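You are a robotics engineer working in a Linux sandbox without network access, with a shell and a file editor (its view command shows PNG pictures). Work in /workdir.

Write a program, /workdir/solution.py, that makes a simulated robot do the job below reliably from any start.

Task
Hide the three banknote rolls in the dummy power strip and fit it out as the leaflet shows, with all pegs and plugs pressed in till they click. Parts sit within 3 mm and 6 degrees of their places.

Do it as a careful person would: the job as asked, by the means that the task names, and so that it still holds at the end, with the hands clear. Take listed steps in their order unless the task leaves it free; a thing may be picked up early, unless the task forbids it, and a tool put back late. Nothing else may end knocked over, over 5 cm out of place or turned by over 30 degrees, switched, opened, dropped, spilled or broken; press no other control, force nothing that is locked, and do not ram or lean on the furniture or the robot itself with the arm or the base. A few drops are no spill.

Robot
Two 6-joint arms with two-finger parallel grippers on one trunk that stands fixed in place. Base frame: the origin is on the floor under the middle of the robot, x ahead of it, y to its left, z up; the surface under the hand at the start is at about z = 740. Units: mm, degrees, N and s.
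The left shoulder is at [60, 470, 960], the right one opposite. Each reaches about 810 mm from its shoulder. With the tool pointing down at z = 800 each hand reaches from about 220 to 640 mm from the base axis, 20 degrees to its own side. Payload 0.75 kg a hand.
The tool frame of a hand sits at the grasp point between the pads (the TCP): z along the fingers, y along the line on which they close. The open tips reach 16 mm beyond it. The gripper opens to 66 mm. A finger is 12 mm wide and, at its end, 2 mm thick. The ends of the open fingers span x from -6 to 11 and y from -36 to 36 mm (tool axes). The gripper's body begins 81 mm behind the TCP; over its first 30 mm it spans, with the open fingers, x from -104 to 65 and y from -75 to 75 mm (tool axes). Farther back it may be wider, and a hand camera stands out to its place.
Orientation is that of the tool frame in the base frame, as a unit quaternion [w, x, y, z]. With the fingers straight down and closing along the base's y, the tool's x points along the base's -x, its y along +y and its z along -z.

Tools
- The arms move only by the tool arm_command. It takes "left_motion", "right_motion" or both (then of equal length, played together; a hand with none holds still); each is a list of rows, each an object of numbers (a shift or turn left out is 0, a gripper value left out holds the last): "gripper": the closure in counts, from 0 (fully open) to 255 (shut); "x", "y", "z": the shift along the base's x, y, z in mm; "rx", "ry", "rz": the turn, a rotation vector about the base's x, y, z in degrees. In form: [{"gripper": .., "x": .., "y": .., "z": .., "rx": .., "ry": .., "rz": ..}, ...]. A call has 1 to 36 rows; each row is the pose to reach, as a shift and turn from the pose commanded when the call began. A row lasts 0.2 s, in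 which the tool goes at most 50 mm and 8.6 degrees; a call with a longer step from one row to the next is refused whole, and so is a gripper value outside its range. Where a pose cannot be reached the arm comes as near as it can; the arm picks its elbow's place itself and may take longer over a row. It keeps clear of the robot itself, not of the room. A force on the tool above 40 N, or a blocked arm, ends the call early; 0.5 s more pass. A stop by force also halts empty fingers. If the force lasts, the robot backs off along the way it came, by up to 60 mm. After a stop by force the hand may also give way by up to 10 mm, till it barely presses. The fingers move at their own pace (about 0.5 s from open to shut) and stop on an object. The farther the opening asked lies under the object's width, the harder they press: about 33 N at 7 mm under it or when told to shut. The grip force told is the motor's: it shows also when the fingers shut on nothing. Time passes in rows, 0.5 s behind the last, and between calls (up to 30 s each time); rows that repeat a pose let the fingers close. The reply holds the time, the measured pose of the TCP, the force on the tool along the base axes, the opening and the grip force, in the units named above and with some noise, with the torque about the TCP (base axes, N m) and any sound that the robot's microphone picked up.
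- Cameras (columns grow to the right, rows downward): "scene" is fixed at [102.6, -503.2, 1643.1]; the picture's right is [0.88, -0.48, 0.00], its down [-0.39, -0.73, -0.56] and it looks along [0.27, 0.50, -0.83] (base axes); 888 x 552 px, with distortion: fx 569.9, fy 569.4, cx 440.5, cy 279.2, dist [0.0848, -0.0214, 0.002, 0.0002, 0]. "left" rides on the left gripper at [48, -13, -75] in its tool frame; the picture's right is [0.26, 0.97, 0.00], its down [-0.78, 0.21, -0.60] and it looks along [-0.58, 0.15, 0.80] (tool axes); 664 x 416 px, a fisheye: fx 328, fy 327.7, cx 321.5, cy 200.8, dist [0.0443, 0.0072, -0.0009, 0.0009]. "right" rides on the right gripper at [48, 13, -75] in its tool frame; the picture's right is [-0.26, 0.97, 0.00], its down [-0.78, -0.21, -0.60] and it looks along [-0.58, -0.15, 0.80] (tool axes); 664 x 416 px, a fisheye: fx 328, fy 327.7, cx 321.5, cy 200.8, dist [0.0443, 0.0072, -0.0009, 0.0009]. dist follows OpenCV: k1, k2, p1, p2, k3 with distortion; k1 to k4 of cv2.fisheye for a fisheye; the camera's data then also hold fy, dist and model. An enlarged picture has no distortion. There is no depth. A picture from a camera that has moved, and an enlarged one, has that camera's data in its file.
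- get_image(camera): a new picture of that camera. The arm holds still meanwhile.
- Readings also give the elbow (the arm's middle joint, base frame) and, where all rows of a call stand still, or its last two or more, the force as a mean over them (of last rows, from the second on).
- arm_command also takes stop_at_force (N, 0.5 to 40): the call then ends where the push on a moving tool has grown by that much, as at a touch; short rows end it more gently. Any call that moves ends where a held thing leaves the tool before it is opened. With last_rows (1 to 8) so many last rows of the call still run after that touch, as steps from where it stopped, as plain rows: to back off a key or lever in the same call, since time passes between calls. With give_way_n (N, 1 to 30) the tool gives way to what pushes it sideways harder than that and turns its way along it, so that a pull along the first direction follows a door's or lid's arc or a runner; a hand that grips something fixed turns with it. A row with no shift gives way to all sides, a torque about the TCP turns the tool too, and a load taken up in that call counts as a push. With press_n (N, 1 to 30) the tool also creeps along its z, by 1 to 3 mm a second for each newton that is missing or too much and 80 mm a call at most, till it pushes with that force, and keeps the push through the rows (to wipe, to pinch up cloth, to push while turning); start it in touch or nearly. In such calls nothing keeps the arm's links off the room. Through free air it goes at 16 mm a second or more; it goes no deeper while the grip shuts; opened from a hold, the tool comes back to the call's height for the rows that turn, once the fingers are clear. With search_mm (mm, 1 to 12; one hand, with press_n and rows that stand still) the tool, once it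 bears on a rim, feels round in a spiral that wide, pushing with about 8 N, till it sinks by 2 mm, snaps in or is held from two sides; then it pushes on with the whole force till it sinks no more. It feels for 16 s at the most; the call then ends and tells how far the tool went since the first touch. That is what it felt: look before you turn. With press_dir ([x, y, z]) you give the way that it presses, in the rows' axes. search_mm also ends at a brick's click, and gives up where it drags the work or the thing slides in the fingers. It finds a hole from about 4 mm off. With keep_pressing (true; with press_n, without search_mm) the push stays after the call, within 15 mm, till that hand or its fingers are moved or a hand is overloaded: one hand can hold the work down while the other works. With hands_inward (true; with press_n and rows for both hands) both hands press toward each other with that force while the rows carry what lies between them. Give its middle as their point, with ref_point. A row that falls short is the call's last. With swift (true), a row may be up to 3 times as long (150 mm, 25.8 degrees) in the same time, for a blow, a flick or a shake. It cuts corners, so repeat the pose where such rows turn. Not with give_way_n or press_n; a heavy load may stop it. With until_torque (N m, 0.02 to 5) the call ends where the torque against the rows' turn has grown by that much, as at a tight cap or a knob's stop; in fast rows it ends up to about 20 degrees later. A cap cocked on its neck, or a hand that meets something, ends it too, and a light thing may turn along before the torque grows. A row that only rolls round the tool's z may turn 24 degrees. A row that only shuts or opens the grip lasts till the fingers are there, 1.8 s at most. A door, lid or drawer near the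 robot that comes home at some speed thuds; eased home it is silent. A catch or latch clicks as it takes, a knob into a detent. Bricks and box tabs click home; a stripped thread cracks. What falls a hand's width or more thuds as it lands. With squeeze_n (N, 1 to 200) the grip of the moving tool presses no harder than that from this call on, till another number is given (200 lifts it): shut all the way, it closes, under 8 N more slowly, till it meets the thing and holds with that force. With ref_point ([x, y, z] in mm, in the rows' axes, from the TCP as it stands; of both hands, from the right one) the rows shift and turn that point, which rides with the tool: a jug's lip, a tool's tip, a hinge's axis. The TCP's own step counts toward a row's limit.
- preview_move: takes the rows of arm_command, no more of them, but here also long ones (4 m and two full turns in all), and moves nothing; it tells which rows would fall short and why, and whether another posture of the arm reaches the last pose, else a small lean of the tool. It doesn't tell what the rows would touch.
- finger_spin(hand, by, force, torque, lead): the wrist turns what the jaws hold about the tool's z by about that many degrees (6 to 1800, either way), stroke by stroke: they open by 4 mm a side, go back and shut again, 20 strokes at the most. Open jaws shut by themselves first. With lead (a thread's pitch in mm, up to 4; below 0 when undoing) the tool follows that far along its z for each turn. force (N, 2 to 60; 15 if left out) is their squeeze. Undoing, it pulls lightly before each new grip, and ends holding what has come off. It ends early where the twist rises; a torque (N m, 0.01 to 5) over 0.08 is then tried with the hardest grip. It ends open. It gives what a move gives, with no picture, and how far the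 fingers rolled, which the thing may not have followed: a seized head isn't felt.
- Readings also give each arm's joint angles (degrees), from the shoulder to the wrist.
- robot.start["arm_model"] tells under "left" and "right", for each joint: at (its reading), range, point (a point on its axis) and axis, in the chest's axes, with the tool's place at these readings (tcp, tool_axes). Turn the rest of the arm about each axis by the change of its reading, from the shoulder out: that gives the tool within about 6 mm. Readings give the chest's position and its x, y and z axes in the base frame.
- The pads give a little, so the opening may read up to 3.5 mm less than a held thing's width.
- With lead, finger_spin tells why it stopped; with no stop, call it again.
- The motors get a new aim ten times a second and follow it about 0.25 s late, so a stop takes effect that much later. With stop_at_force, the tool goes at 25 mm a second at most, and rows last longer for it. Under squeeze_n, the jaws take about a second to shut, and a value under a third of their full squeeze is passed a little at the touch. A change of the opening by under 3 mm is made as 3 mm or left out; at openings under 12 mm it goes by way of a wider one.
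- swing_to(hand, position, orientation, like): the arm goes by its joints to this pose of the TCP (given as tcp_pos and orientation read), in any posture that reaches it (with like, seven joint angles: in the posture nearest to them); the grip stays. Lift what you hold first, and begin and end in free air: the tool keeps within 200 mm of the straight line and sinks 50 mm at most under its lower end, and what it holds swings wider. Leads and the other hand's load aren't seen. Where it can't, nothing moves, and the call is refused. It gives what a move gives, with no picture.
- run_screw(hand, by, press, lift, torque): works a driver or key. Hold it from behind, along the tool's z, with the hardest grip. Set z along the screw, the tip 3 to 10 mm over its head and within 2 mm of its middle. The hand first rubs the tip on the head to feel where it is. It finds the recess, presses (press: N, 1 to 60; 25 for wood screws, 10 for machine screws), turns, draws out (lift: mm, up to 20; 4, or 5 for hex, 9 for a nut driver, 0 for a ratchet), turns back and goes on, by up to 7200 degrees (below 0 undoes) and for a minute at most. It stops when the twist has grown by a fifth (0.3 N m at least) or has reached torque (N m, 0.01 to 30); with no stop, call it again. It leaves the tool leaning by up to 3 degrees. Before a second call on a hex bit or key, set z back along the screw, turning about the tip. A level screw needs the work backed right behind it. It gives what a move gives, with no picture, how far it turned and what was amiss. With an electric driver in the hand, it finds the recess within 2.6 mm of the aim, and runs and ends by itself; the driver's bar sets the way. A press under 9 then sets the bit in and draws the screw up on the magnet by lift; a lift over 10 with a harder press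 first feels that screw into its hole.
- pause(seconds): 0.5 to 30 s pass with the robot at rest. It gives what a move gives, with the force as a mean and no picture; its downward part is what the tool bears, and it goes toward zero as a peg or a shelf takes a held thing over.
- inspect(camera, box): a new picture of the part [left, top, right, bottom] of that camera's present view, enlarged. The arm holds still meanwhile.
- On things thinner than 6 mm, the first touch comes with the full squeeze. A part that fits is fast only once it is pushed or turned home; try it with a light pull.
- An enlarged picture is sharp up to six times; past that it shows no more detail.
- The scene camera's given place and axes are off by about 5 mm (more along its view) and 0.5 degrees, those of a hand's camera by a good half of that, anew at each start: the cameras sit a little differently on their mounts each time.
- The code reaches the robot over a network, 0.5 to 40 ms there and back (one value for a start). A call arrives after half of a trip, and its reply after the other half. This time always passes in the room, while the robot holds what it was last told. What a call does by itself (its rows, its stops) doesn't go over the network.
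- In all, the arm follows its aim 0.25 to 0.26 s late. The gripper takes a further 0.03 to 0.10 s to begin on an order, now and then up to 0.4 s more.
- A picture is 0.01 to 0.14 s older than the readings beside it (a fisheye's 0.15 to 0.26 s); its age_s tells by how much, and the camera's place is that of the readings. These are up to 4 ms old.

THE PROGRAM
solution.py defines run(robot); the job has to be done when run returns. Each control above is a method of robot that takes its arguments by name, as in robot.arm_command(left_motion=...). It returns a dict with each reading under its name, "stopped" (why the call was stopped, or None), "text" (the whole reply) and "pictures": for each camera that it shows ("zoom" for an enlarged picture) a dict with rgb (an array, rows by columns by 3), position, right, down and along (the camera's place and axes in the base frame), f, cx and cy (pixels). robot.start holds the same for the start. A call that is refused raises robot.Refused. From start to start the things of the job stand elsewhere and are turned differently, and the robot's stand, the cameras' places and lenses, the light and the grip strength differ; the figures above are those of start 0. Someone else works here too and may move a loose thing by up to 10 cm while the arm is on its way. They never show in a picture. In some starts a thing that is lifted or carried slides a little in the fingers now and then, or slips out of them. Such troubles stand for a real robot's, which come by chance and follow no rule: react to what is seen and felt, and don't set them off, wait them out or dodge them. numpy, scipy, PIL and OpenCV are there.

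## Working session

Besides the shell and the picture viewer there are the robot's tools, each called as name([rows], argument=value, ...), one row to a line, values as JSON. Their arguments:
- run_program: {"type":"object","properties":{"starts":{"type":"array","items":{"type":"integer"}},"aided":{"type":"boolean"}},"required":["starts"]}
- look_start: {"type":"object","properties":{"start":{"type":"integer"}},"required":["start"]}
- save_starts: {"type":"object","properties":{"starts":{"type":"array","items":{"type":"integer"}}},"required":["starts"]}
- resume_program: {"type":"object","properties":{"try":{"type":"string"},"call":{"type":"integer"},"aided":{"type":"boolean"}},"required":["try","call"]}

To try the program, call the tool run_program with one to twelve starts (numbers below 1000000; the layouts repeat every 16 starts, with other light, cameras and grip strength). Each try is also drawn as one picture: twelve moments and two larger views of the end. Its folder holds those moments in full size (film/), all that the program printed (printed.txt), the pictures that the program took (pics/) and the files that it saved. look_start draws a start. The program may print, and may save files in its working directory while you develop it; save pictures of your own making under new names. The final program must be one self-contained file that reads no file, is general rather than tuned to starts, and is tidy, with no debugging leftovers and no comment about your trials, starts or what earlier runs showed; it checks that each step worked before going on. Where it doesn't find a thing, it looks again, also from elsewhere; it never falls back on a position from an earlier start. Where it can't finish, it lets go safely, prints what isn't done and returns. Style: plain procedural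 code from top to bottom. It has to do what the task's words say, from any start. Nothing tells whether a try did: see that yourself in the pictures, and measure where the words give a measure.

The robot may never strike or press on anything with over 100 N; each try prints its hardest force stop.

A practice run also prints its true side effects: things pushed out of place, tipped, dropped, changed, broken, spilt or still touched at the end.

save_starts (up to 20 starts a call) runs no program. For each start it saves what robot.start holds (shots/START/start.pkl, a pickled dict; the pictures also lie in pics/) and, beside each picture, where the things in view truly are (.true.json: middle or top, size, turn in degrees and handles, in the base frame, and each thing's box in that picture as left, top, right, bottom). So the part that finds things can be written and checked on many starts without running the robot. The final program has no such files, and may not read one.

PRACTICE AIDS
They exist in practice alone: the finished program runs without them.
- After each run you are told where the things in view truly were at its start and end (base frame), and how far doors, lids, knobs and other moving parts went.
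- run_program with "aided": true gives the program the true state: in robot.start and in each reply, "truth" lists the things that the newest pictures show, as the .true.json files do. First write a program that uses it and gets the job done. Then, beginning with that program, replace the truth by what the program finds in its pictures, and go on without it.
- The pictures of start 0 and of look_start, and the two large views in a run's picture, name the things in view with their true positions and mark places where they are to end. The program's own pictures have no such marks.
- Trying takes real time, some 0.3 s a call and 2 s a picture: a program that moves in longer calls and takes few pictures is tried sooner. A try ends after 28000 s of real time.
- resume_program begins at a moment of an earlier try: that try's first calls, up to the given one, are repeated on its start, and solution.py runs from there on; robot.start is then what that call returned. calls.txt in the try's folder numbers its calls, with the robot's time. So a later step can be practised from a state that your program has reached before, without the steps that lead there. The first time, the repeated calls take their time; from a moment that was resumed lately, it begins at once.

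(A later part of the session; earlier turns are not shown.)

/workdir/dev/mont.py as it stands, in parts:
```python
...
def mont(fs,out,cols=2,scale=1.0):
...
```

run_program(starts=[100,101,102,103,104,105,106,107,108,109,110,111])

```text
start 100: the program ran to its end; ended at 1929 s after 1119 calls; force stops 0; side effects: none; picture: runs/032_start100/film.png
truly, at the start (base frame, mm): blue banknote roll middle [618.0, 245.0, 759.0], turned 0.0 degrees; blue banknote roll middle [558.0, 245.0, 759.0], turned 0.0 degrees; blue banknote roll middle [498.0, 245.0, 759.0], turned 0.0 degrees; socket deck middle [485.0, 0.0, 756.0], turned -90.0 degrees; switch insert middle [429.0, 235.0, 762.0], turned 151.0 degrees; red socket insert middle [475.0, 404.0, 760.0], turned 69.0 degrees; yellow socket insert middle [658.0, 322.0, 760.0], turned 64.0 degrees; green socket insert middle [389.0, 402.0, 760.0], turned 170.0 degrees; blue socket insert middle [556.0, 411.0, 760.0], turned 11.0 degrees; face frame middle [393.0, 0.0, 754.0], turned -90.0 degrees; locking peg middle [505.0, -264.0, 757.0], turned 64.0 degrees; locking peg middle [386.0, -199.0, 757.0], turned 23.0 degrees; phone charger middle [692.0, -333.0, 756.0], turned -45.0 degrees; mains adaptor middle [488.0, -406.0, 764.0], turned -6.0 degrees; night light middle [711.0, -250.0, 761.0], turned -24.0 degrees; mosquito repeller middle [485.0, -349.0, 768.0], turned -6.0 degrees
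truly, at the end (base frame, mm): socket deck middle [576.0, 0.0, 782.0], turned -90.0 degrees; switch insert middle [576.0, 108.0, 797.0], turned -90.0 degrees; red socket insert middle [576.0, 54.0, 795.0], turned -90.0 degrees; yellow socket insert middle [576.0, -1.0, 795.0], turned 90.0 degrees; green socket insert middle [576.0, -54.0, 795.0], turned 90.0 degrees; blue socket insert middle [575.0, -108.0, 795.0], turned -90.0 degrees; face frame middle [576.0, 0.0, 796.0], turned -90.0 degrees; locking peg middle [577.0, 148.0, 791.0], turned 100.0 degrees; locking peg middle [576.0, -148.0, 791.0], turned -101.0 degrees; phone charger middle [576.0, 55.0, 819.0], turned 90.0 degrees; mains adaptor middle [576.0, -1.0, 822.0], turned 90.0 degrees; night light middle [576.0, -55.0, 819.0], turned 90.0 degrees; mosquito repeller middle [575.0, -108.0, 813.0], turned -90.0 degrees; usb lamp middle [576.0, 55.0, 867.0], turned 90.0 degrees
The rolls are hidden and the power strip is fitted out.

start 101: the program ran to its end; ended at 2472 s after 1494 calls; force stops 0; side effects: none; picture: runs/032_start101/film.png
truly, at the start (base frame, mm): blue banknote roll middle [568.0, 295.0, 759.0], turned 0.0 degrees; blue banknote roll middle [508.0, 295.0, 759.0], turned 0.0 degrees; blue banknote roll middle [448.0, 295.0, 759.0], turned 0.0 degrees; socket deck middle [435.0, 50.0, 756.0], turned -90.0 degrees; switch insert middle [388.0, 339.0, 762.0], turned -8.0 degrees; red socket insert middle [416.0, 432.0, 760.0], turned -13.0 degrees; yellow socket insert middle [755.0, 368.0, 752.0], turned 168.0 degrees; green socket insert middle [309.0, 438.0, 760.0], turned -72.0 degrees; blue socket insert middle [579.0, 438.0, 760.0], turned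 51.0 degrees; face frame middle [345.0, 30.0, 754.0], turned -90.0 degrees; locking peg middle [413.0, -325.0, 757.0], turned 75.0 degrees; locking peg middle [406.0, -248.0, 757.0], turned 83.0 degrees; phone charger middle [522.0, -280.0, 761.0], turned 170.0 degrees; mains adaptor middle [610.0, -323.0, 764.0], turned -112.0 degrees; night light middle [596.0, -199.0, 769.0], turned -38.0 degrees; mosquito repeller middle [304.0, -262.0, 768.0], turned -170.0 degrees
truly, at the end (base frame, mm): socket deck middle [530.0, 48.0, 782.0], turned -90.0 degrees; switch insert middle [529.0, 156.0, 797.0], turned 90.0 degrees; red socket insert middle [529.0, 102.0, 795.0], turned 90.0 degrees; yellow socket insert middle [530.0, 48.0, 795.0], turned -90.0 degrees; green socket insert middle [530.0, -6.0, 795.0], turned 91.0 degrees; blue socket insert middle [531.0, -60.0, 795.0], turned 90.0 degrees; face frame middle [530.0, 48.0, 796.0], turned -90.0 degrees; locking peg middle [529.0, 197.0, 792.0], turned 81.0 degrees; locking peg middle [531.0, -99.0, 791.0], turned -80.0 degrees; phone charger middle [529.0, 103.0, 818.0], turned -90.0 degrees; mains adaptor middle [530.0, 48.0, 822.0], turned 90.0 degrees; night light middle [530.0, -7.0, 819.0], turned -89.0 degrees; mosquito repeller middle [531.0, -61.0, 813.0], turned -90.0 degrees; usb lamp middle [529.0, 103.0, 866.0], turned 90.0 degrees
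roll 3: it slipped out of the fingers
yellow socket: it does not go into its seat
yellow socket: it does not go into its seat
yellow socket: it does not go into its seat
repeller: it slid in the fingers
charger: it slipped out of the fingers
The rolls are hidden and the power strip is fitted out.

start 102: the program ran to its end; ended at 1932 s after 1133 calls; force stops 0; side effects: none; picture: runs/032_start102/film.png
truly, at the start (base frame, mm): blue banknote roll middle [568.0, 295.0, 759.0], turned 0.0 degrees; blue banknote roll middle [508.0, 295.0, 759.0], turned 0.0 degrees; blue banknote roll middle [448.0, 295.0, 759.0], turned 0.0 degrees; socket deck middle [435.0, 50.0, 756.0], turned -90.0 degrees; switch insert middle [391.0, 367.0, 762.0], turned 95.0 degrees; red socket insert middle [328.0, 364.0, 760.0], turned 86.0 degrees; yellow socket insert middle [634.0, 356.0, 756.0], turned 87.0 degrees; green socket insert middle [568.0, 420.0, 760.0], turned -90.0 degrees; blue socket insert middle [487.0, 428.0, 760.0], turned -54.0 degrees; face frame middle [343.0, 50.0, 754.0], turned -90.0 degrees; locking peg middle [595.0, -323.0, 755.0], turned 116.0 degrees; locking peg middle [299.0, -244.0, 757.0], turned 50.0 degrees; phone charger middle [517.0, -271.0, 761.0], turned 170.0 degrees; mains adaptor middle [415.0, -197.0, 764.0], turned 153.0 degrees; night light middle [657.0, -207.0, 761.0], turned 34.0 degrees; mosquito repeller middle [301.0, -321.0, 768.0], turned 166.0 degrees
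truly, at the end (base frame, mm): socket deck middle [527.0, 49.0, 782.0], turned -90.0 degrees; switch insert middle [527.0, 158.0, 797.0], turned 90.0 degrees; red socket insert middle [527.0, 104.0, 795.0], turned -90.0 degrees; yellow socket insert middle [526.0, 49.0, 795.0], turned 90.0 degrees; green socket insert middle [527.0, -5.0, 795.0], turned -89.0 degrees; blue socket insert middle [527.0, -59.0, 795.0], turned -90.0 degrees; face frame middle [526.0, 50.0, 796.0], turned -90.0 degrees; locking peg middle [527.0, 198.0, 792.0], turned 72.0 degrees; locking peg middle [527.0, -98.0, 791.0], turned -135.0 degrees; phone charger middle [527.0, 104.0, 819.0], turned 90.0 degrees; mains adaptor middle [526.0, 50.0, 822.0], turned 90.0 degrees; night light middle [527.0, -4.0, 819.0], turned 91.0 degrees; mosquito repeller middle [527.0, -59.0, 813.0], turned -90.0 degrees; usb lamp middle [527.0, 106.0, 867.0], turned -90.0 degrees
The rolls are hidden and the power strip is fitted out.

start 103: the program ran to its end; ended at 1876 s after 1098 calls; force stops 0; side effects: none; picture: runs/032_start103/film.png
truly, at the start (base frame, mm): blue banknote roll middle [568.0, 295.0, 759.0], turned 0.0 degrees; blue banknote roll middle [508.0, 295.0, 759.0], turned 0.0 degrees; blue banknote roll middle [448.0, 295.0, 759.0], turned 0.0 degrees; socket deck middle [435.0, 50.0, 756.0], turned -90.0 degrees; switch insert middle [398.0, 347.0, 762.0], turned 180.0 degrees; red socket insert middle [366.0, 446.0, 760.0], turned -50.0 degrees; green socket insert middle [309.0, 273.0, 760.0], turned 4.0 degrees; blue socket insert middle [458.0, 445.0, 760.0], turned -114.0 degrees; face frame middle [343.0, 50.0, 754.0], turned -90.0 degrees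; locking peg middle [416.0, -262.0, 757.0], turned 94.0 degrees; locking peg middle [295.0, -234.0, 751.0], turned 121.0 degrees; phone charger middle [558.0, -275.0, 779.0], turned -90.0 degrees; mains adaptor middle [295.0, -310.0, 764.0], turned 176.0 degrees; night light middle [660.0, -208.0, 761.0], turned 45.0 degrees; mosquito repeller middle [481.0, -337.0, 768.0], turned -108.0 degrees; usb lamp middle [358.0, -315.0, 778.0], turned -90.0 degrees
truly, at the end (base frame, mm): socket deck middle [529.0, 50.0, 782.0], turned -90.0 degrees; switch insert middle [529.0, 158.0, 797.0], turned 90.0 degrees; red socket insert middle [529.0, 103.0, 795.0], turned 90.0 degrees; yellow socket insert middle [529.0, 50.0, 795.0], turned 90.0 degrees; green socket insert middle [529.0, -4.0, 795.0], turned 89.0 degrees; blue socket insert middle [528.0, -58.0, 795.0], turned -90.0 degrees; face frame middle [529.0, 50.0, 796.0], turned -90.0 degrees; locking peg middle [529.0, 198.0, 791.0], turned 79.0 degrees; phone charger middle [529.0, 104.0, 818.0], turned 90.0 degrees; mains adaptor middle [529.0, 49.0, 822.0], turned 90.0 degrees; night light middle [529.0, -5.0, 819.0], turned -91.0 degrees; mosquito repeller middle [528.0, -59.0, 813.0], turned -90.0 degrees; usb lamp middle [528.0, 105.0, 866.0], turned 90.0 degrees
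The rolls are hidden and the power strip is fitted out.

start 104: the program ran to its end; ended at 2019 s after 1104 calls; force stops 4, the hardest at 41 N; side effects: none; picture: runs/032_start104/film.png
truly, at the start (base frame, mm): blue banknote roll middle [568.0, 295.0, 759.0], turned 0.0 degrees; blue banknote roll middle [508.0, 295.0, 759.0], turned 0.0 degrees; blue banknote roll middle [448.0, 295.0, 759.0], turned 0.0 degrees; socket deck middle [435.0, 50.0, 756.0], turned -90.0 degrees; switch insert middle [332.0, 439.0, 762.0], turned -112.0 degrees; red socket insert middle [412.0, 376.0, 760.0], turned 113.0 degrees; yellow socket insert middle [679.0, 359.0, 752.0], turned -27.0 degrees; green socket insert middle [402.0, 454.0, 760.0], turned 60.0 degrees; blue socket insert middle [542.0, 446.0, 760.0], turned 154.0 degrees; face frame middle [345.0, 80.0, 754.0], turned -93.0 degrees; locking peg middle [367.0, -119.0, 757.0], turned 161.0 degrees; locking peg middle [317.0, -275.0, 757.0], turned 101.0 degrees; phone charger middle [570.0, -312.0, 761.0], turned -86.0 degrees; mains adaptor middle [433.0, -347.0, 764.0], turned -43.0 degrees; night light middle [529.0, -209.0, 768.0], turned 119.0 degrees; mosquito repeller middle [427.0, -163.0, 768.0], turned -40.0 degrees
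truly, at the end (base frame, mm): socket deck middle [527.0, 49.0, 782.0], turned -90.0 degrees; switch insert middle [527.0, 157.0, 797.0], turned 90.0 degrees; red socket insert middle [526.0, 103.0, 795.0], turned -90.0 degrees; yellow socket insert middle [526.0, 49.0, 795.0], turned -90.0 degrees; green socket insert middle [527.0, -5.0, 795.0], turned 90.0 degrees; blue socket insert middle [527.0, -59.0, 795.0], turned -90.0 degrees; face frame middle [527.0, 49.0, 796.0], turned -90.0 degrees; locking peg middle [527.0, -99.0, 791.0], turned -102.0 degrees; locking peg middle [527.0, 197.0, 791.0], turned 79.0 degrees; phone charger middle [526.0, 104.0, 819.0], turned 90.0 degrees; mains adaptor middle [526.0, 50.0, 822.0], turned 90.0 degrees; night light middle [527.0, -7.0, 820.0], turned -90.0 degrees; mosquito repeller middle [527.0, -60.0, 813.0], turned -90.0 degrees; usb lamp middle [526.0, 104.0, 867.0], turned -90.0 degrees
The rolls are hidden and the power strip is fitted out.

start 105: the program ran to its end; ended at 2021 s after 1150 calls; force stops 3, the hardest at 40 N; side effects: none; picture: runs/032_start105/film.png
truly, at the start (base frame, mm): blue banknote roll middle [618.0, 345.0, 759.0], turned 0.0 degrees; blue banknote roll middle [558.0, 345.0, 759.0], turned 0.0 degrees; blue banknote roll middle [498.0, 345.0, 759.0], turned 0.0 degrees; socket deck middle [485.0, 100.0, 756.0], turned -90.0 degrees; switch insert middle [394.0, 374.0, 762.0], turned 6.0 degrees; red socket insert middle [538.0, 480.0, 760.0], turned 60.0 degrees; yellow socket insert middle [762.0, 402.0, 752.0], turned -134.0 degrees; green socket insert middle [384.0, 474.0, 760.0], turned 3.0 degrees; blue socket insert middle [416.0,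 308.0, 760.0], turned 88.0 degrees; face frame middle [393.0, 100.0, 754.0], turned -90.0 degrees; locking peg middle [452.0, -300.0, 757.0], turned 160.0 degrees; locking peg middle [518.0, -251.0, 757.0], turned 81.0 degrees; phone charger middle [689.0, -214.0, 753.0], turned -10.0 degrees; mains adaptor middle [632.0, -280.0, 764.0], turned 54.0 degrees; night light middle [598.0, -93.0, 769.0], turned -175.0 degrees; mosquito repeller middle [348.0, -263.0, 768.0], turned 175.0 degrees
truly, at the end (base frame, mm): socket deck middle [576.0, 98.0, 782.0], turned -90.0 degrees; switch insert middle [577.0, 206.0, 797.0], turned 90.0 degrees; red socket insert middle [576.0, 153.0, 795.0], turned -90.0 degrees; yellow socket insert middle [576.0, 99.0, 795.0], turned 90.0 degrees; green socket insert middle [576.0, 44.0, 795.0], turned -91.0 degrees; blue socket insert middle [576.0, -10.0, 795.0], turned -90.0 degrees; face frame middle [576.0, 99.0, 796.0], turned -90.0 degrees; locking peg middle [577.0, 247.0, 792.0], turned 109.0 degrees; locking peg middle [577.0, -49.0, 791.0], turned -129.0 degrees; phone charger middle [576.0, 153.0, 819.0], turned -90.0 degrees; mains adaptor middle [576.0, 99.0, 822.0], turned 90.0 degrees; night light middle [576.0, 44.0, 819.0], turned -91.0 degrees; mosquito repeller middle [576.0, -11.0, 814.0], turned -90.0 degrees; usb lamp middle [576.0, 154.0, 867.0], turned -91.0 degrees
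The rolls are hidden and the power strip is fitted out.

start 106: the program ran to its end; ended at 2274 s after 1302 calls; force stops 1, the hardest at 40 N; side effects: none; picture: runs/032_start106/film.png
truly, at the start (base frame, mm): blue banknote roll middle [618.0, 245.0, 759.0], turned 0.0 degrees; blue banknote roll middle [558.0, 245.0, 759.0], turned 0.0 degrees; blue banknote roll middle [498.0, 245.0, 759.0], turned 0.0 degrees; socket deck middle [485.0, 0.0, 756.0], turned -90.0 degrees; switch insert middle [363.0, 236.0, 762.0], turned 46.0 degrees; red socket insert middle [461.0, 404.0, 760.0], turned -141.0 degrees; yellow socket insert middle [649.0, 324.0, 760.0], turned 165.0 degrees; green socket insert middle [435.0, 325.0, 760.0], turned 25.0 degrees; blue socket insert middle [446.0, 257.0, 760.0], turned 108.0 degrees; face frame middle [393.0, 0.0, 754.0], turned -90.0 degrees; locking peg middle [434.0, -261.0, 757.0], turned 26.0 degrees; locking peg middle [353.0, -289.0, 757.0], turned 28.0 degrees; phone charger middle [645.0, -320.0, 761.0], turned 4.0 degrees; mains adaptor middle [460.0, -214.0, 764.0], turned -4.0 degrees; night light middle [686.0, -100.0, 760.0], turned 138.0 degrees; mosquito repeller middle [481.0, -352.0, 768.0], turned 74.0 degrees
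truly, at the end (base frame, mm): socket deck middle [577.0, 0.0, 782.0], turned -90.0 degrees; switch insert middle [577.0, 108.0, 797.0], turned -90.0 degrees; red socket insert middle [577.0, 54.0, 795.0], turned -90.0 degrees; yellow socket insert middle [577.0, 0.0, 795.0], turned 90.0 degrees; green socket insert middle [577.0, -54.0, 795.0], turned 90.0 degrees; blue socket insert middle [577.0, -108.0, 795.0], turned 90.0 degrees; face frame middle [577.0, 0.0, 796.0], turned -90.0 degrees; locking peg middle [578.0, -148.0, 791.0], turned -99.0 degrees; locking peg middle [578.0, 148.0, 791.0], turned 100.0 degrees; phone charger middle [577.0, 55.0, 819.0], turned 90.0 degrees; mains adaptor middle [577.0, -1.0, 822.0], turned 90.0 degrees; night light middle [577.0, -55.0, 819.0], turned 90.0 degrees; mosquito repeller middle [577.0, -109.0, 813.0], turned -90.0 degrees; usb lamp middle [577.0, 55.0, 866.0], turned 89.0 degrees
night light: it does not go into its seat
The rolls are hidden and the power strip is fitted out.

start 107: the program ran to its end; ended at 1924 s after 1095 calls; force stops 2, the hardest at 40 N; side effects: none; picture: runs/032_start107/film.png
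truly, at the start (base frame, mm): blue banknote roll middle [568.0, 295.0, 759.0], turned 0.0 degrees; blue banknote roll middle [508.0, 295.0, 759.0], turned 0.0 degrees; blue banknote roll middle [448.0, 295.0, 759.0], turned 0.0 degrees; socket deck middle [435.0, 50.0, 756.0], turned -90.0 degrees; switch insert middle [390.0, 252.0, 762.0], turned 21.0 degrees; red socket insert middle [395.0, 357.0, 760.0], turned 79.0 degrees; yellow socket insert middle [683.0, 355.0, 752.0], turned 116.0 degrees; green socket insert middle [302.0, 386.0, 760.0], turned -96.0 degrees; blue socket insert middle [476.0, 442.0, 760.0], turned -46.0 degrees; face frame middle [343.0, 50.0, 754.0], turned -90.0 degrees; locking peg middle [436.0, -353.0, 757.0], turned 131.0 degrees; locking peg middle [326.0, -304.0, 757.0], turned -162.0 degrees; phone charger middle [514.0, -293.0, 761.0], turned 26.0 degrees; mains adaptor middle [463.0, -190.0, 782.0], turned -90.0 degrees; night light middle [590.0, -160.0, 768.0], turned -12.0 degrees; mosquito repeller middle [409.0, -303.0, 768.0], turned -148.0 degrees
truly, at the end (base frame, mm): socket deck middle [527.0, 50.0, 782.0], turned -90.0 degrees; switch insert middle [527.0, 158.0, 797.0], turned 90.0 degrees; red socket insert middle [527.0, 104.0, 795.0], turned -90.0 degrees; yellow socket insert middle [527.0, 50.0, 795.0], turned 90.0 degrees; green socket insert middle [527.0, -4.0, 795.0], turned 90.0 degrees; blue socket insert middle [527.0, -58.0, 795.0], turned -90.0 degrees; face frame middle [527.0, 50.0, 796.0], turned -90.0 degrees; locking peg middle [527.0, 197.0, 792.0], turned 82.0 degrees; phone charger middle [527.0, 104.0, 818.0], turned 90.0 degrees; mains adaptor middle [527.0, 51.0, 822.0], turned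 -90.0 degrees; night light middle [527.0, -3.0, 819.0], turned 90.0 degrees; mosquito repeller middle [527.0, -58.0, 813.0], turned -90.0 degrees; usb lamp middle [527.0, 105.0, 867.0], turned -91.0 degrees
charger: it is not where it was
The rolls are hidden and the power strip is fitted out.

start 108: the program ran to its end; ended at 1660 s after 931 calls; force stops 0; side effects: none; picture: runs/032_start108/film.png
truly, at the start (base frame, mm): blue banknote roll middle [518.0, 245.0, 759.0], turned 0.0 degrees; blue banknote roll middle [458.0, 245.0, 759.0], turned 0.0 degrees; blue banknote roll middle [398.0, 245.0, 759.0], turned 0.0 degrees; socket deck middle [385.0, 0.0, 756.0], turned -90.0 degrees; switch insert middle [281.0, 413.0, 762.0], turned -138.0 degrees; red socket insert middle [349.0, 319.0, 760.0], turned -57.0 degrees; yellow socket insert middle [520.0, 332.0, 760.0], turned 82.0 degrees; green socket insert middle [553.0, 405.0, 760.0], turned -80.0 degrees; blue socket insert middle [443.0, 360.0, 760.0], turned -90.0 degrees; face frame middle [293.0, 0.0, 754.0], turned -90.0 degrees; locking peg middle [350.0, -356.0, 757.0], turned 124.0 degrees; locking peg middle [381.0, -324.0, 757.0], turned 14.0 degrees; phone charger middle [483.0, -387.0, 761.0], turned 162.0 degrees; mains adaptor middle [417.0, -401.0, 764.0], turned -111.0 degrees; night light middle [605.0, -237.0, 760.0], turned 4.0 degrees; mosquito repeller middle [430.0, -279.0, 768.0], turned 173.0 degrees
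truly, at the end (base frame, mm): socket deck middle [477.0, -1.0, 782.0], turned -90.0 degrees; switch insert middle [477.0, 107.0, 797.0], turned 90.0 degrees; red socket insert middle [477.0, 53.0, 795.0], turned 90.0 degrees; yellow socket insert middle [477.0, -1.0, 795.0], turned -90.0 degrees; green socket insert middle [477.0, -55.0, 795.0], turned -90.0 degrees; blue socket insert middle [477.0, -109.0, 795.0], turned -90.0 degrees; face frame middle [477.0, -1.0, 796.0], turned -90.0 degrees; locking peg middle [478.0, 147.0, 791.0], turned 89.0 degrees; locking peg middle [477.0, -149.0, 791.0], turned -61.0 degrees; phone charger middle [477.0, 52.0, 819.0], turned -90.0 degrees; mains adaptor middle [477.0, -2.0, 822.0], turned 90.0 degrees; night light middle [477.0, -56.0, 819.0], turned 90.0 degrees; mosquito repeller middle [477.0, -110.0, 813.0], turned -90.0 degrees; usb lamp middle [477.0, 51.0, 866.0], turned 89.0 degrees
The rolls are hidden and the power strip is fitted out.

start 109: the program ran to its end; ended at 2004 s after 1131 calls; force stops 0; side effects: none; picture: runs/032_start109/film.png
truly, at the start (base frame, mm): blue banknote roll middle [568.0, 245.0, 759.0], turned 0.0 degrees; blue banknote roll middle [508.0, 245.0, 759.0], turned 0.0 degrees; blue banknote roll middle [448.0, 245.0, 759.0], turned 0.0 degrees; socket deck middle [435.0, 0.0, 756.0], turned -90.0 degrees; switch insert middle [325.0, 240.0, 762.0], turned 172.0 degrees; red socket insert middle [391.0, 340.0, 760.0], turned -93.0 degrees; yellow socket insert middle [627.0, 312.0, 757.0], turned 173.0 degrees; green socket insert middle [304.0, 371.0, 760.0], turned 24.0 degrees; blue socket insert middle [541.0, 394.0, 760.0], turned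 -131.0 degrees; face frame middle [343.0, 0.0, 754.0], turned -90.0 degrees; locking peg middle [377.0, -313.0, 757.0], turned 57.0 degrees; locking peg middle [271.0, -327.0, 762.0], turned 173.0 degrees; phone charger middle [684.0, -335.0, 753.0], turned 145.0 degrees; mains adaptor middle [498.0, -393.0, 764.0], turned -64.0 degrees; night light middle [525.0, -279.0, 768.0], turned 176.0 degrees; mosquito repeller middle [438.0, -201.0, 768.0], turned -88.0 degrees
truly, at the end (base frame, mm): socket deck middle [528.0, -1.0, 782.0], turned -90.0 degrees; switch insert middle [528.0, 107.0, 797.0], turned -90.0 degrees; red socket insert middle [528.0, 53.0, 795.0], turned 90.0 degrees; yellow socket insert middle [528.0, -2.0, 795.0], turned 90.0 degrees; green socket insert middle [528.0, -55.0, 795.0], turned 90.0 degrees; face frame middle [528.0, -1.0, 796.0], turned -90.0 degrees; locking peg middle [528.0, 147.0, 792.0], turned -63.0 degrees; phone charger middle [528.0, 53.0, 819.0], turned 90.0 degrees; mains adaptor middle [528.0, -2.0, 822.0], turned 90.0 degrees; night light middle [528.0, -56.0, 819.0], turned -90.0 degrees; mosquito repeller middle [528.0, -109.0, 813.0], turned -90.0 degrees; usb lamp middle [528.0, 53.0, 866.0], turned -90.0 degrees
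repeller: it slipped out of the fingers
The rolls are hidden and the power strip is fitted out.

start 110: the program ran to its end; ended at 1898 s after 1091 calls; force stops 0; side effects: none; picture: runs/032_start110/film.png
truly, at the start (base frame, mm): blue banknote roll middle [618.0, 245.0, 759.0], turned 0.0 degrees; blue banknote roll middle [558.0, 245.0, 759.0], turned 0.0 degrees; blue banknote roll middle [498.0, 245.0, 759.0], turned 0.0 degrees; socket deck middle [485.0, 0.0, 756.0], turned -90.0 degrees; switch insert middle [381.0, 231.0, 762.0], turned 52.0 degrees; red socket insert middle [478.0, 319.0, 760.0], turned 12.0 degrees; yellow socket insert middle [614.0, 349.0, 760.0], turned -160.0 degrees; green socket insert middle [355.0, 333.0, 760.0], turned -149.0 degrees; blue socket insert middle [542.0, 406.0, 760.0], turned 108.0 degrees; face frame middle [393.0, 0.0, 754.0], turned -90.0 degrees; locking peg middle [451.0, -198.0, 757.0], turned -167.0 degrees; locking peg middle [338.0, -121.0, 751.0], turned 142.0 degrees; phone charger middle [575.0, -308.0, 761.0], turned 161.0 degrees; mains adaptor middle [638.0, -391.0, 764.0], turned -117.0 degrees; night light middle [701.0, -274.0, 761.0], turned 42.0 degrees; mosquito repeller middle [505.0, -376.0, 768.0], turned -17.0 degrees
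truly, at the end (base frame, mm): socket deck middle [577.0, 0.0, 782.0], turned -90.0 degrees; switch insert middle [577.0, 108.0, 797.0], turned -90.0 degrees; red socket insert middle [577.0, 54.0, 795.0], turned -90.0 degrees; yellow socket insert middle [577.0, 0.0, 795.0], turned -90.0 degrees; green socket insert middle [577.0, -54.0, 795.0], turned -90.0 degrees; blue socket insert middle [577.0, -108.0, 795.0], turned 90.0 degrees; face frame middle [577.0, -1.0, 796.0], turned -90.0 degrees; locking peg middle [577.0, -148.0, 791.0], turned -110.0 degrees; locking peg middle [577.0, 148.0, 791.0], turned 137.0 degrees; phone charger middle [577.0, 54.0, 818.0], turned 90.0 degrees; mains adaptor middle [577.0, -1.0, 822.0], turned 90.0 degrees; night light middle [577.0, -55.0, 819.0], turned -90.0 degrees; mosquito repeller middle [577.0, -108.0, 813.0], turned -90.0 degrees; usb lamp middle [576.0, 54.0, 867.0], turned 90.0 degrees
The rolls are hidden and the power strip is fitted out.

start 111: the program ran to its end; ended at 1862 s after 1056 calls; force stops 0; side effects: none; picture: runs/032_start111/film.png
truly, at the start (base frame, mm): blue banknote roll middle [568.0, 295.0, 759.0], turned 0.0 degrees; blue banknote roll middle [508.0, 295.0, 759.0], turned 0.0 degrees; blue banknote roll middle [448.0, 295.0, 759.0], turned 0.0 degrees; socket deck middle [435.0, 50.0, 756.0], turned -90.0 degrees; switch insert middle [380.0, 277.0, 762.0], turned -173.0 degrees; red socket insert middle [435.0, 386.0, 760.0], turned 79.0 degrees; yellow socket insert middle [752.0, 360.0, 752.0], turned -90.0 degrees; green socket insert middle [326.0, 368.0, 760.0], turned -144.0 degrees; blue socket insert middle [559.0, 418.0, 760.0], turned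 -58.0 degrees; face frame middle [343.0, 50.0, 754.0], turned -90.0 degrees; locking peg middle [545.0, -332.0, 757.0], turned 123.0 degrees; locking peg middle [392.0, -199.0, 757.0], turned -171.0 degrees; phone charger middle [595.0, -286.0, 761.0], turned 146.0 degrees; mains adaptor middle [466.0, -338.0, 764.0], turned 106.0 degrees; night light middle [521.0, -151.0, 769.0], turned -97.0 degrees; mosquito repeller middle [309.0, -318.0, 768.0], turned -169.0 degrees
truly, at the end (base frame, mm): socket deck middle [527.0, 50.0, 782.0], turned -90.0 degrees; switch insert middle [527.0, 158.0, 797.0], turned 90.0 degrees; red socket insert middle [527.0, 104.0, 795.0], turned -90.0 degrees; yellow socket insert middle [528.0, 50.0, 795.0], turned -90.0 degrees; green socket insert middle [528.0, -5.0, 795.0], turned -90.0 degrees; blue socket insert middle [528.0, -59.0, 795.0], turned -90.0 degrees; face frame middle [528.0, 50.0, 796.0], turned -90.0 degrees; locking peg middle [528.0, 198.0, 791.0], turned 114.0 degrees; locking peg middle [528.0, -98.0, 792.0], turned -146.0 degrees; phone charger middle [527.0, 104.0, 819.0], turned 90.0 degrees; mains adaptor middle [528.0, 51.0, 822.0], turned 90.0 degrees; night light middle [528.0, -5.0, 819.0], turned -90.0 degrees; mosquito repeller middle [528.0, -59.0, 813.0], turned -90.0 degrees; usb lamp middle [527.0, 105.0, 867.0], turned 90.0 degrees
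The rolls are hidden and the power strip is fitted out.
```

```bash
cd /workdir; cmp solution.py old/final1.py && echo "solution is the tested file"; ls runs/032_start104 runs/032_start104/film; ls runs/032_start104/pics | wc -l; ls runs/032_start104/pics | tail -6; head -5 runs/032_start104/calls.txt; for r in runs/032_start*; do echo $r $(grep -ci "snap\|click" $r/calls.txt) $(grep -ci "thud" $r/calls.txt) $(grep -ci "stop\|force" $r/calls.txt); done; awk '{$1="";$2="";$3=""; print}' runs/032_start104/calls.txt | sort | uniq -c | sort -rn | head
```

```text
solution is the tested file
runs/032_start104:
calls.txt
film
film.png
pics
printed.txt
solution.py

runs/032_start104/film:
00_0s.png
01_51s.png
02_129s.png
03_213s.png
04_302s.png
05_499s.png
06_688s.png
07_1001s.png
08_1173s.png
09_1444s.png
10_1697s.png
11_2019s.png
500
988_right.json
988_right.png
991_right.json
991_right.png
996_right.json
996_right.png
1 3.8 s arm_command
2 3.8 s get_image
3 7.6 s arm_command
4 7.7 s get_image
5 8.3 s get_image
runs/032_start100 0 0 0
runs/032_start101 0 0 0
runs/032_start102 0 0 0
runs/032_start103 0 0 0
runs/032_start104 0 0 0
runs/032_start105 0 0 0
runs/032_start106 0 0 0
runs/032_start107 0 0 0
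runs/032_start108 0 0 0
runs/032_start109 0 0 0
runs/032_start110 0 0 0
runs/032_start111 0 0 0
    857    arm_command
    247    get_image
```

View /workdir/runs/032_start104/film.png

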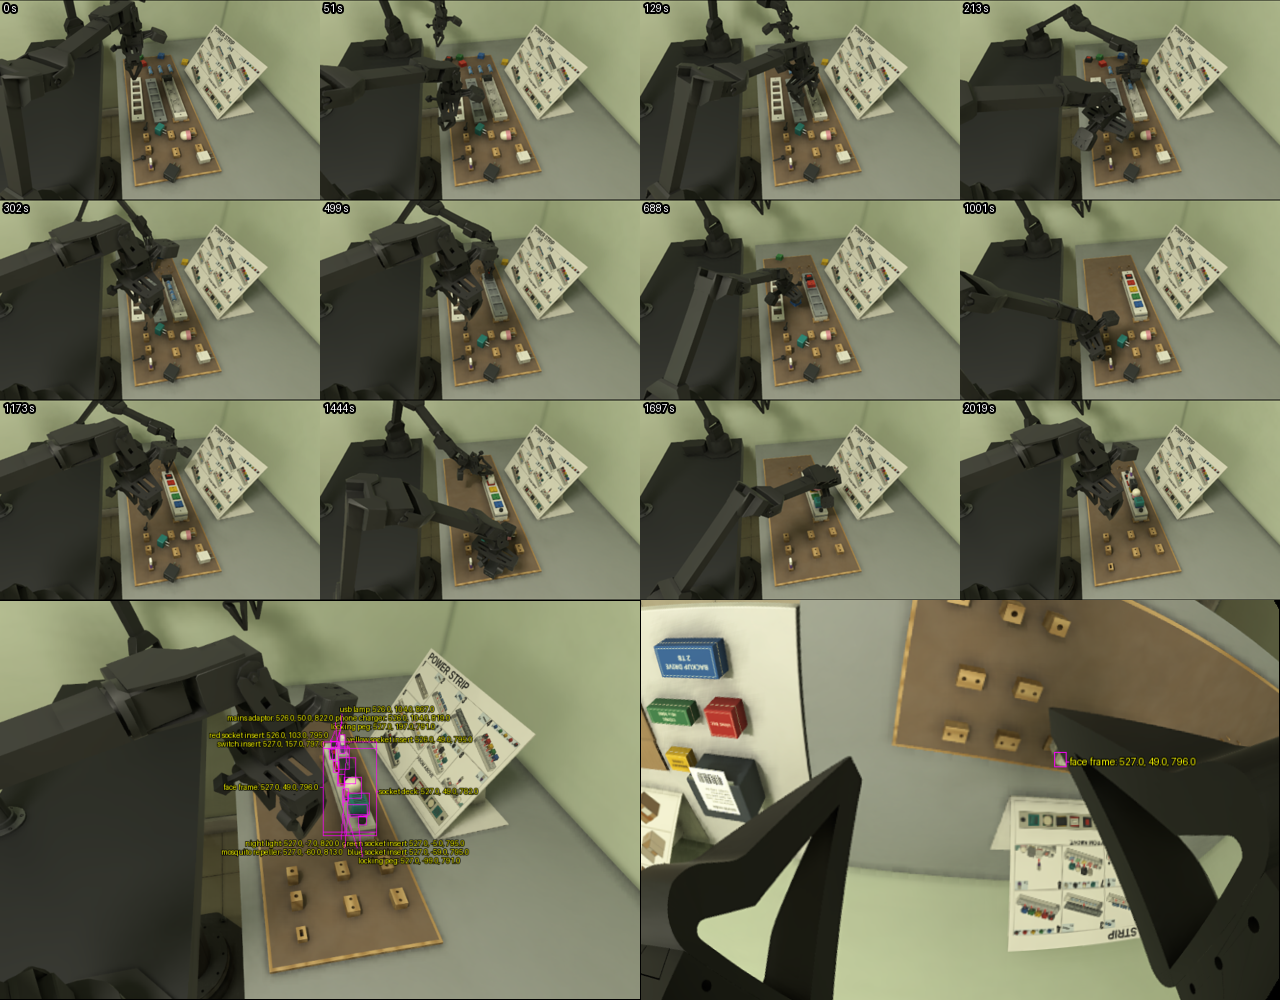

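```bash
cd /workdir/dev; export OMP_NUM_THREADS=1; cat mont.py; cat > t14.py <<'E'
import sys,glob,cv2,os
from mont import mont
run,a,b=sys.argv[1],int(sys.argv[2]),int(sys.argv[3])
fs=sorted((int(os.path.basename(f).split('_')[0]),f) for f in glob.glob(f'/workdir/runs/{run}/pics/*.png'))
ims=[]
for k,f in fs:
    if a<=k<=b:
        im=cv2.resize(cv2.imread(f)[40:380,110:530],(210,170),interpolation=cv2.INTER_AREA)
        cv2.putText(im,os.path.basename(f)[:-4],(3,14),0,.5,(0,255,255),1); ims.append(im)
print(len(ims)); mont(ims,'v.png',8,1)
E
python t14.py 032_start104 780 1104
```

```text
import cv2, numpy as np, sys
def mont(fs,out,cols=2,scale=1.0):
    ims=[cv2.imread(f) if isinstance(f,str) else f for f in fs]
    if scale!=1: ims=[cv2.resize(i,None,fx=scale,fy=scale,interpolation=cv2.INTER_AREA if scale<1 else cv2.INTER_CUBIC) for i in ims]
    H=max(i.shape[0] for i in ims); W=max(i.shape[1] for i in ims)
    rows=(len(ims)+cols-1)//cols
    o=np.zeros((rows*H,cols*W,3),np.uint8)
    for k,i in enumerate(ims):
        y,x=k//cols*H,k%cols*W
        o[y:y+i.shape[0],x:x+i.shape[1]]=i
        if isinstance(fs[k],str): cv2.putText(o,fs[k].split('/')[-1][:-4],(x+4,y+14),0,0.45,(0,255,255),1)
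    cv2.imwrite(out,o)
if __name__=='__main__':
    mont(sys.argv[3:],'/workdir/dev/v.png',int(sys.argv[1]),float(sys.argv[2]))
62
```

View /workdir/dev/v.png

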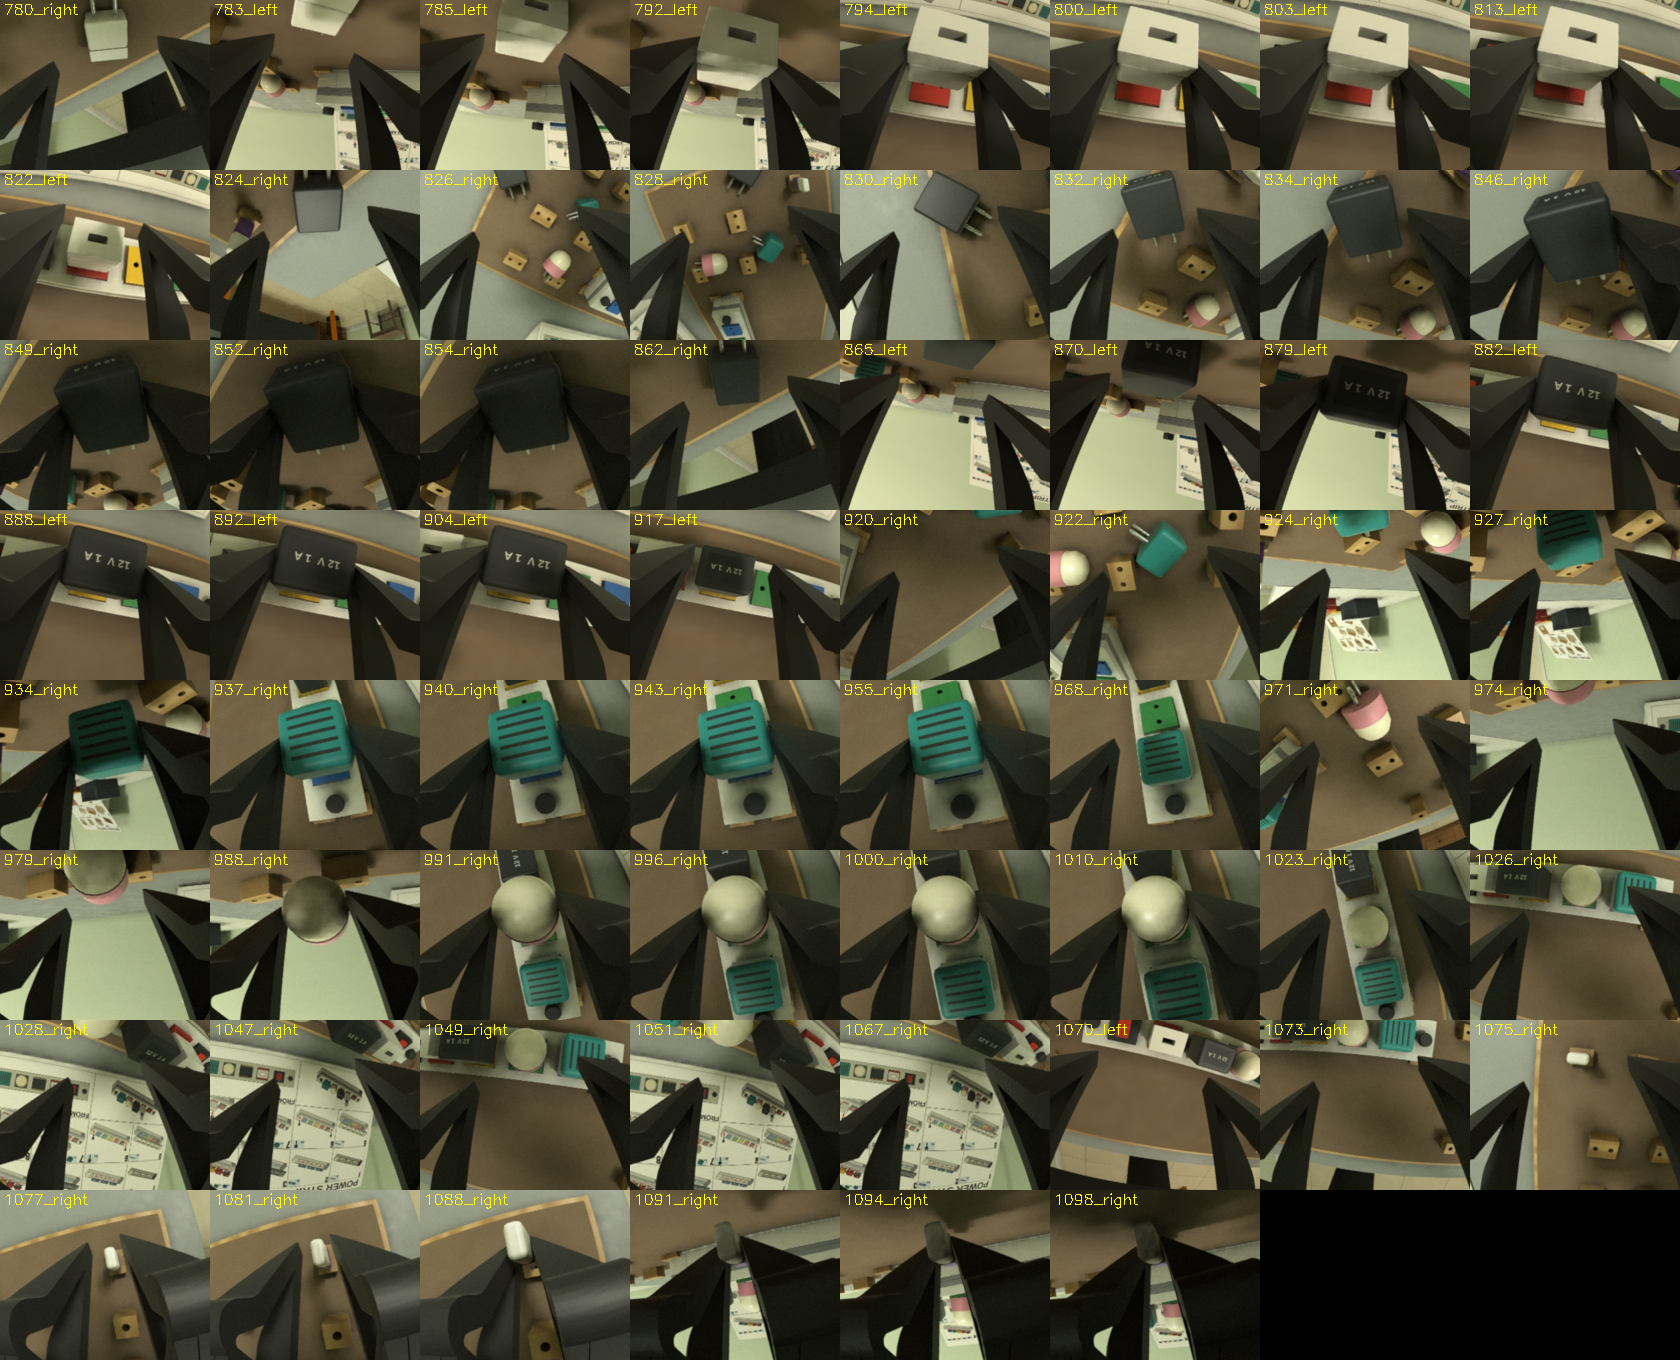

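```bash
cd /workdir; tail -135 runs/032_start104/calls.txt | awk '{printf "%s %s %s | ", $1,$2,substr($4,1,3)} END{print ""}'; ls runs/032_start104/pics/*.png | sed 's/.*\///' | sort -n | tail -8; ls runs/032_start104/pics/*.png | sed 's/.*\///' | sort -n | head -12; for r in runs/032_start*; do echo $r $(grep -c get_image $r/calls.txt) $(ls $r/pics/*.png | wc -l); done; cat runs/032_start104/pics/1067_right.json | head -c 900
```

```text
970 1758.5 get | 971 1761.3 arm | 972 1762.7 arm | 973 1764.0 arm | 974 1765.4 arm | 975 1766.7 arm | 976 1768.1 arm | 977 1769.8 arm | 978 1771.6 arm | 979 1773.3 arm | 980 1775.1 arm | 981 1776.8 arm | 982 1778.6 arm | 983 1780.3 arm | 984 1782.1 arm | 985 1783.1 arm | 986 1784.9 arm | 987 1787.0 arm | 988 1787.1 get | 989 1793.4 arm | 990 1793.5 get | 991 1800.2 arm | 992 1800.2 get | 993 1802.5 arm | 994 1803.9 arm | 995 1805.2 arm | 996 1806.6 arm | 997 1808.3 arm | 998 1810.1 arm | 999 1811.8 arm | 1000 1813.5 arm | 1001 1815.3 arm | 1002 1817.0 arm | 1003 1818.8 arm | 1004 1820.5 arm | 1005 1822.0 arm | 1006 1823.8 arm | 1007 1825.9 arm | 1008 1825.9 get | 1009 1830.1 arm | 1010 1836.0 arm | 1011 1836.1 get | 1012 1842.2 arm | 1013 1848.8 arm | 1014 1848.8 get | 1015 1856.0 arm | 1016 1856.1 get | 1017 1860.5 arm | 1018 1860.5 get | 1019 1862.3 arm | 1020 1863.7 arm | 1021 1865.0 arm | 1022 1865.0 get | 1023 1867.5 arm | 1024 1868.8 arm | 1025 1870.2 arm | 1026 1871.5 arm | 1027 1873.1 arm | 1028 1875.0 arm | 1029 1875.0 get | 1030 1882.0 arm | 1031 1882.0 get | 1032 1884.5 arm | 1033 1885.9 arm | 1034 1885.9 get | 1035 1887.8 arm | 1036 1889.1 arm | 1037 1890.5 arm | 1038 1890.5 get | 1039 1892.4 arm | 1040 1893.8 arm | 1041 1895.1 arm | 1042 1896.4 arm | 1043 1897.8 arm | 1044 1899.5 arm | 1045 1900.9 arm | 1046 1903.2 arm | 1047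 1908.3 arm | 1048 1914.2 arm | 1049 1914.3 get | 1050 1922.6 arm | 1051 1923.9 arm | 1052 1924.0 get | 1053 1925.9 arm | 1054 1927.2 arm | 1055 1928.6 arm | 1056 1929.9 arm | 1057 1930.0 get | 1058 1931.4 arm | 1059 1933.4 arm | 1060 1934.7 arm | 1061 1936.1 arm | 1062 1937.4 arm | 1063 1938.8 arm | 1064 1940.1 arm | 1065 1941.7 arm | 1066 1943.8 arm | 1067 1943.8 get | 1068 1950.3 arm | 1069 1950.3 get | 1070 1952.8 arm | 1071 1954.2 arm | 1072 1955.5 arm | 1073 1955.5 get | 1074 1957.5 arm | 1075 1958.8 arm | 1076 1960.2 arm | 1077 1960.2 get | 1078 1962.0 arm | 1079 1963.4 arm | 1080 1964.7 arm | 1081 1966.1 arm | 1082 1967.4 arm | 1083 1968.8 arm | 1084 1970.2 arm | 1085 1971.5 arm | 1086 1972.8 arm | 1087 1974.2 arm | 1088 1974.2 get | 1089 1976.5 arm | 1090 1978.3 arm | 1091 1980.0 arm | 1092 1981.8 arm | 1093 1983.5 arm | 1094 1985.2 arm | 1095 1986.6 arm | 1096 1989.0 arm | 1097 1989.0 get | 1098 1997.0 arm | 1099 1999.3 arm | 1100 1999.3 get | 1101 2005.5 arm | 1102 2012.0 arm | 1103 2012.1 get | 1104 2019.0 arm | 
1127_left.png
1129_left.png
1133_left.png
1137_left.png
1148_left.png
1158_left.png
1161_left.png
1164_right.png
000_left.png
000_right.png
000_scene.png
002_left.png
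005_right.png
006_scene.png
008_left.png
012_right.png
015_right.png
017_left.png
020_right.png
022_left.png
runs/032_start100 243 246
runs/032_start101 295 298
runs/032_start102 247 250
runs/032_start103 243 246
runs/032_start104 247 250
runs/032_start105 255 258
runs/032_start106 271 274
runs/032_start107 260 263
runs/032_start108 213 216
runs/032_start109 259 262
runs/032_start110 240 243
runs/032_start111 241 244
{"position": [466.5, -48.1, 967.8], "right": [-0.4917, 0.86, 0.1366], "down": [0.4696, 0.1298, 0.8733], "along": [0.7332, 0.4936, -0.4677], "f": 328.0, "cx": 321.5, "cy": 200.8, "fy": 327.7, "dist": [0.0443, 0.0072, -0.0009, 0.0009], "model": "fisheye", "age_s": 0.22}
```

```bash
cd /workdir; for f in runs/0{26,27,28,29,30}_start*/log.txt; do [ -f $f ] && awk -v f=$f '/^=== /{p=$3" "$4} /off seat/{ if ($NF>=2) print f, p, $0 }' $f; done | sed 's/  */ /g' | cut -c1-150 | head -60
```

```text
runs/026_start0/log.txt left peg off seat [ 0.44 -0.17 0.38 -0.03 -0.03 -0. ] 2
runs/026_start0/log.txt right peg off seat [-1.1 -0.95 1.04 0.13 -0.07 0. ] 2
runs/026_start0/log.txt right peg off seat [-0.51 -1.39 1.2 0.13 -0.08 -0. ] 2
runs/026_start0/log.txt right peg off seat [-0.79 -0.52 -2.56 0.15 -0.19 -0. ] 3
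runs/026_start1/log.txt right peg off seat [-0.28 -0.47 1.11 0.09 -0.07 -0. ] 2
runs/026_start1/log.txt right peg off seat [-0.63 1.26 2.13 -1.92 2.67 0.04] 2
runs/026_start1/log.txt right peg off seat [-0.19 -0.54 -1.68 0.11 -0.02 0. ] 3
runs/026_start1/log.txt charger clock off seat [-0.94 -1.41 5.07 0.65 -0.8 -0.56] 2
runs/026_start1/log.txt charger clock off seat [-1.23 -1.23 5.58 5.43 -0.02 0.43] 2
runs/026_start1/log.txt charger clock off seat [-0.74 -1.33 5.27 0.67 -0.79 -0.63] 3
runs/026_start1/log.txt charger clock off seat [-1.5 -1.21 5.62 5.35 0.76 0.53] 3
runs/026_start1/log.txt charger clock off seat [-1.14 -1.02 4.86 0.77 -0.88 -0.45] 4
runs/026_start1/log.txt charger clock off seat [-1.5 -0.69 4.67 5.45 0.17 0.54] 4
runs/026_start1/log.txt charger clock off seat [-0.63 -1.26 4.97 0.65 -0.76 -0.54] 5
runs/026_start1/log.txt charger clock off seat [-0.11 -1.11 5.16 5.42 -0.59 0.71] 5
runs/027_start2/log.txt repeller clock off seat [ 0.71 -0.67 -2.76 0.36 0.47 0.06] 2
runs/028_start11/log.txt night light off seat [-0.05 0.2 1.47 -0.1 -0.02 -0. ] 2
runs/028_start12/log.txt left peg off seat [ 1.3 0.86 1.66 -0.24 0.27 -0. ] 2
runs/028_start12/log.txt right peg off seat [-0.4 0.3 -0.7 -0.01 -0.01 -0. ] 2
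runs/028_start14/log.txt night light off seat [ 0.3 -0.87 3.85 5.22 1.76 -0.01] 2
runs/028_start14/log.txt night light off seat [ 1.87 -1.31 3.79 5.28 1.46 -3.06] 2
runs/028_start14/log.txt night light off seat [ 0.08 -0.72 2.73 4.56 0.47 -0.01] 3
runs/028_start14/log.txt night light off seat [ 1.05 -1.37 2.71 4.42 0.95 5.08] 3
runs/028_start14/log.txt night light off seat [ 0.31 -1.14 3.55 5.5 0.86 -0.01] 4
runs/028_start14/log.txt night light off seat [ 0.72 -0.48 3.51 5.67 0.73 -2.22] 4
runs/028_start14/log.txt night light off seat [ 0.08 -0.96 3.36 5.16 0.11 -0.02] 5
runs/028_start14/log.txt night light off seat [ 0.79 -1.27 3.38 5.03 0.21 2.06] 5
runs/028_start14/log.txt night light off seat [ 0.35 -0.22 1.6 0.2 0.3 0. ] 6
runs/028_start8/log.txt left peg off seat [-0.36 -0.04 -1.7 -0.02 -0.1 -0. ] 2
runs/028_start8/log.txt repeller clock off seat [ 0.12 0.48 -1.99 0.13 1.25 0.55] 2
runs/028_start8/log.txt repeller clock off seat [-1.83 -0.08 -2.27 0.12 1.17 1.07] 2
runs/028_start8/log.txt repeller clock off seat [ 0.15 0.59 -2.64 -1.07 1.08 0.03] 3
runs/028_start9/log.txt night light off seat [ 0.1 -0.56 3.6 0.42 0.14 0. ] 2
runs/028_start9/log.txt repeller clock off seat [-0.4 0.04 0.56 1.01 -1.31 -0.33] 2
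runs/028_start9/log.txt repeller clock off seat [ 0.01 0.53 -3.54 1.95 2.45 0.01] 2
runs/028_start9/log.txt repeller clock off seat [-0.4 0.01 0.25 -0.15 -1.66 -0.21] 3
runs/029_start24/log.txt night light off seat [ 0.36 -0.37 1.32 0.34 0.33 0.01] 2
runs/029_start25/log.txt night light off seat [-0.25 0.23 2.56 -6.68 0.35 -1.18] 2
runs/029_start25/log.txt night light off seat [-0.16 -0.67 2.35 0.59 -0.15 0. ] 3
runs/030_start31/log.txt repeller clock off seat [ 0.4 -0.44 -0.18 0.13 0.35 -0.05] 2
```

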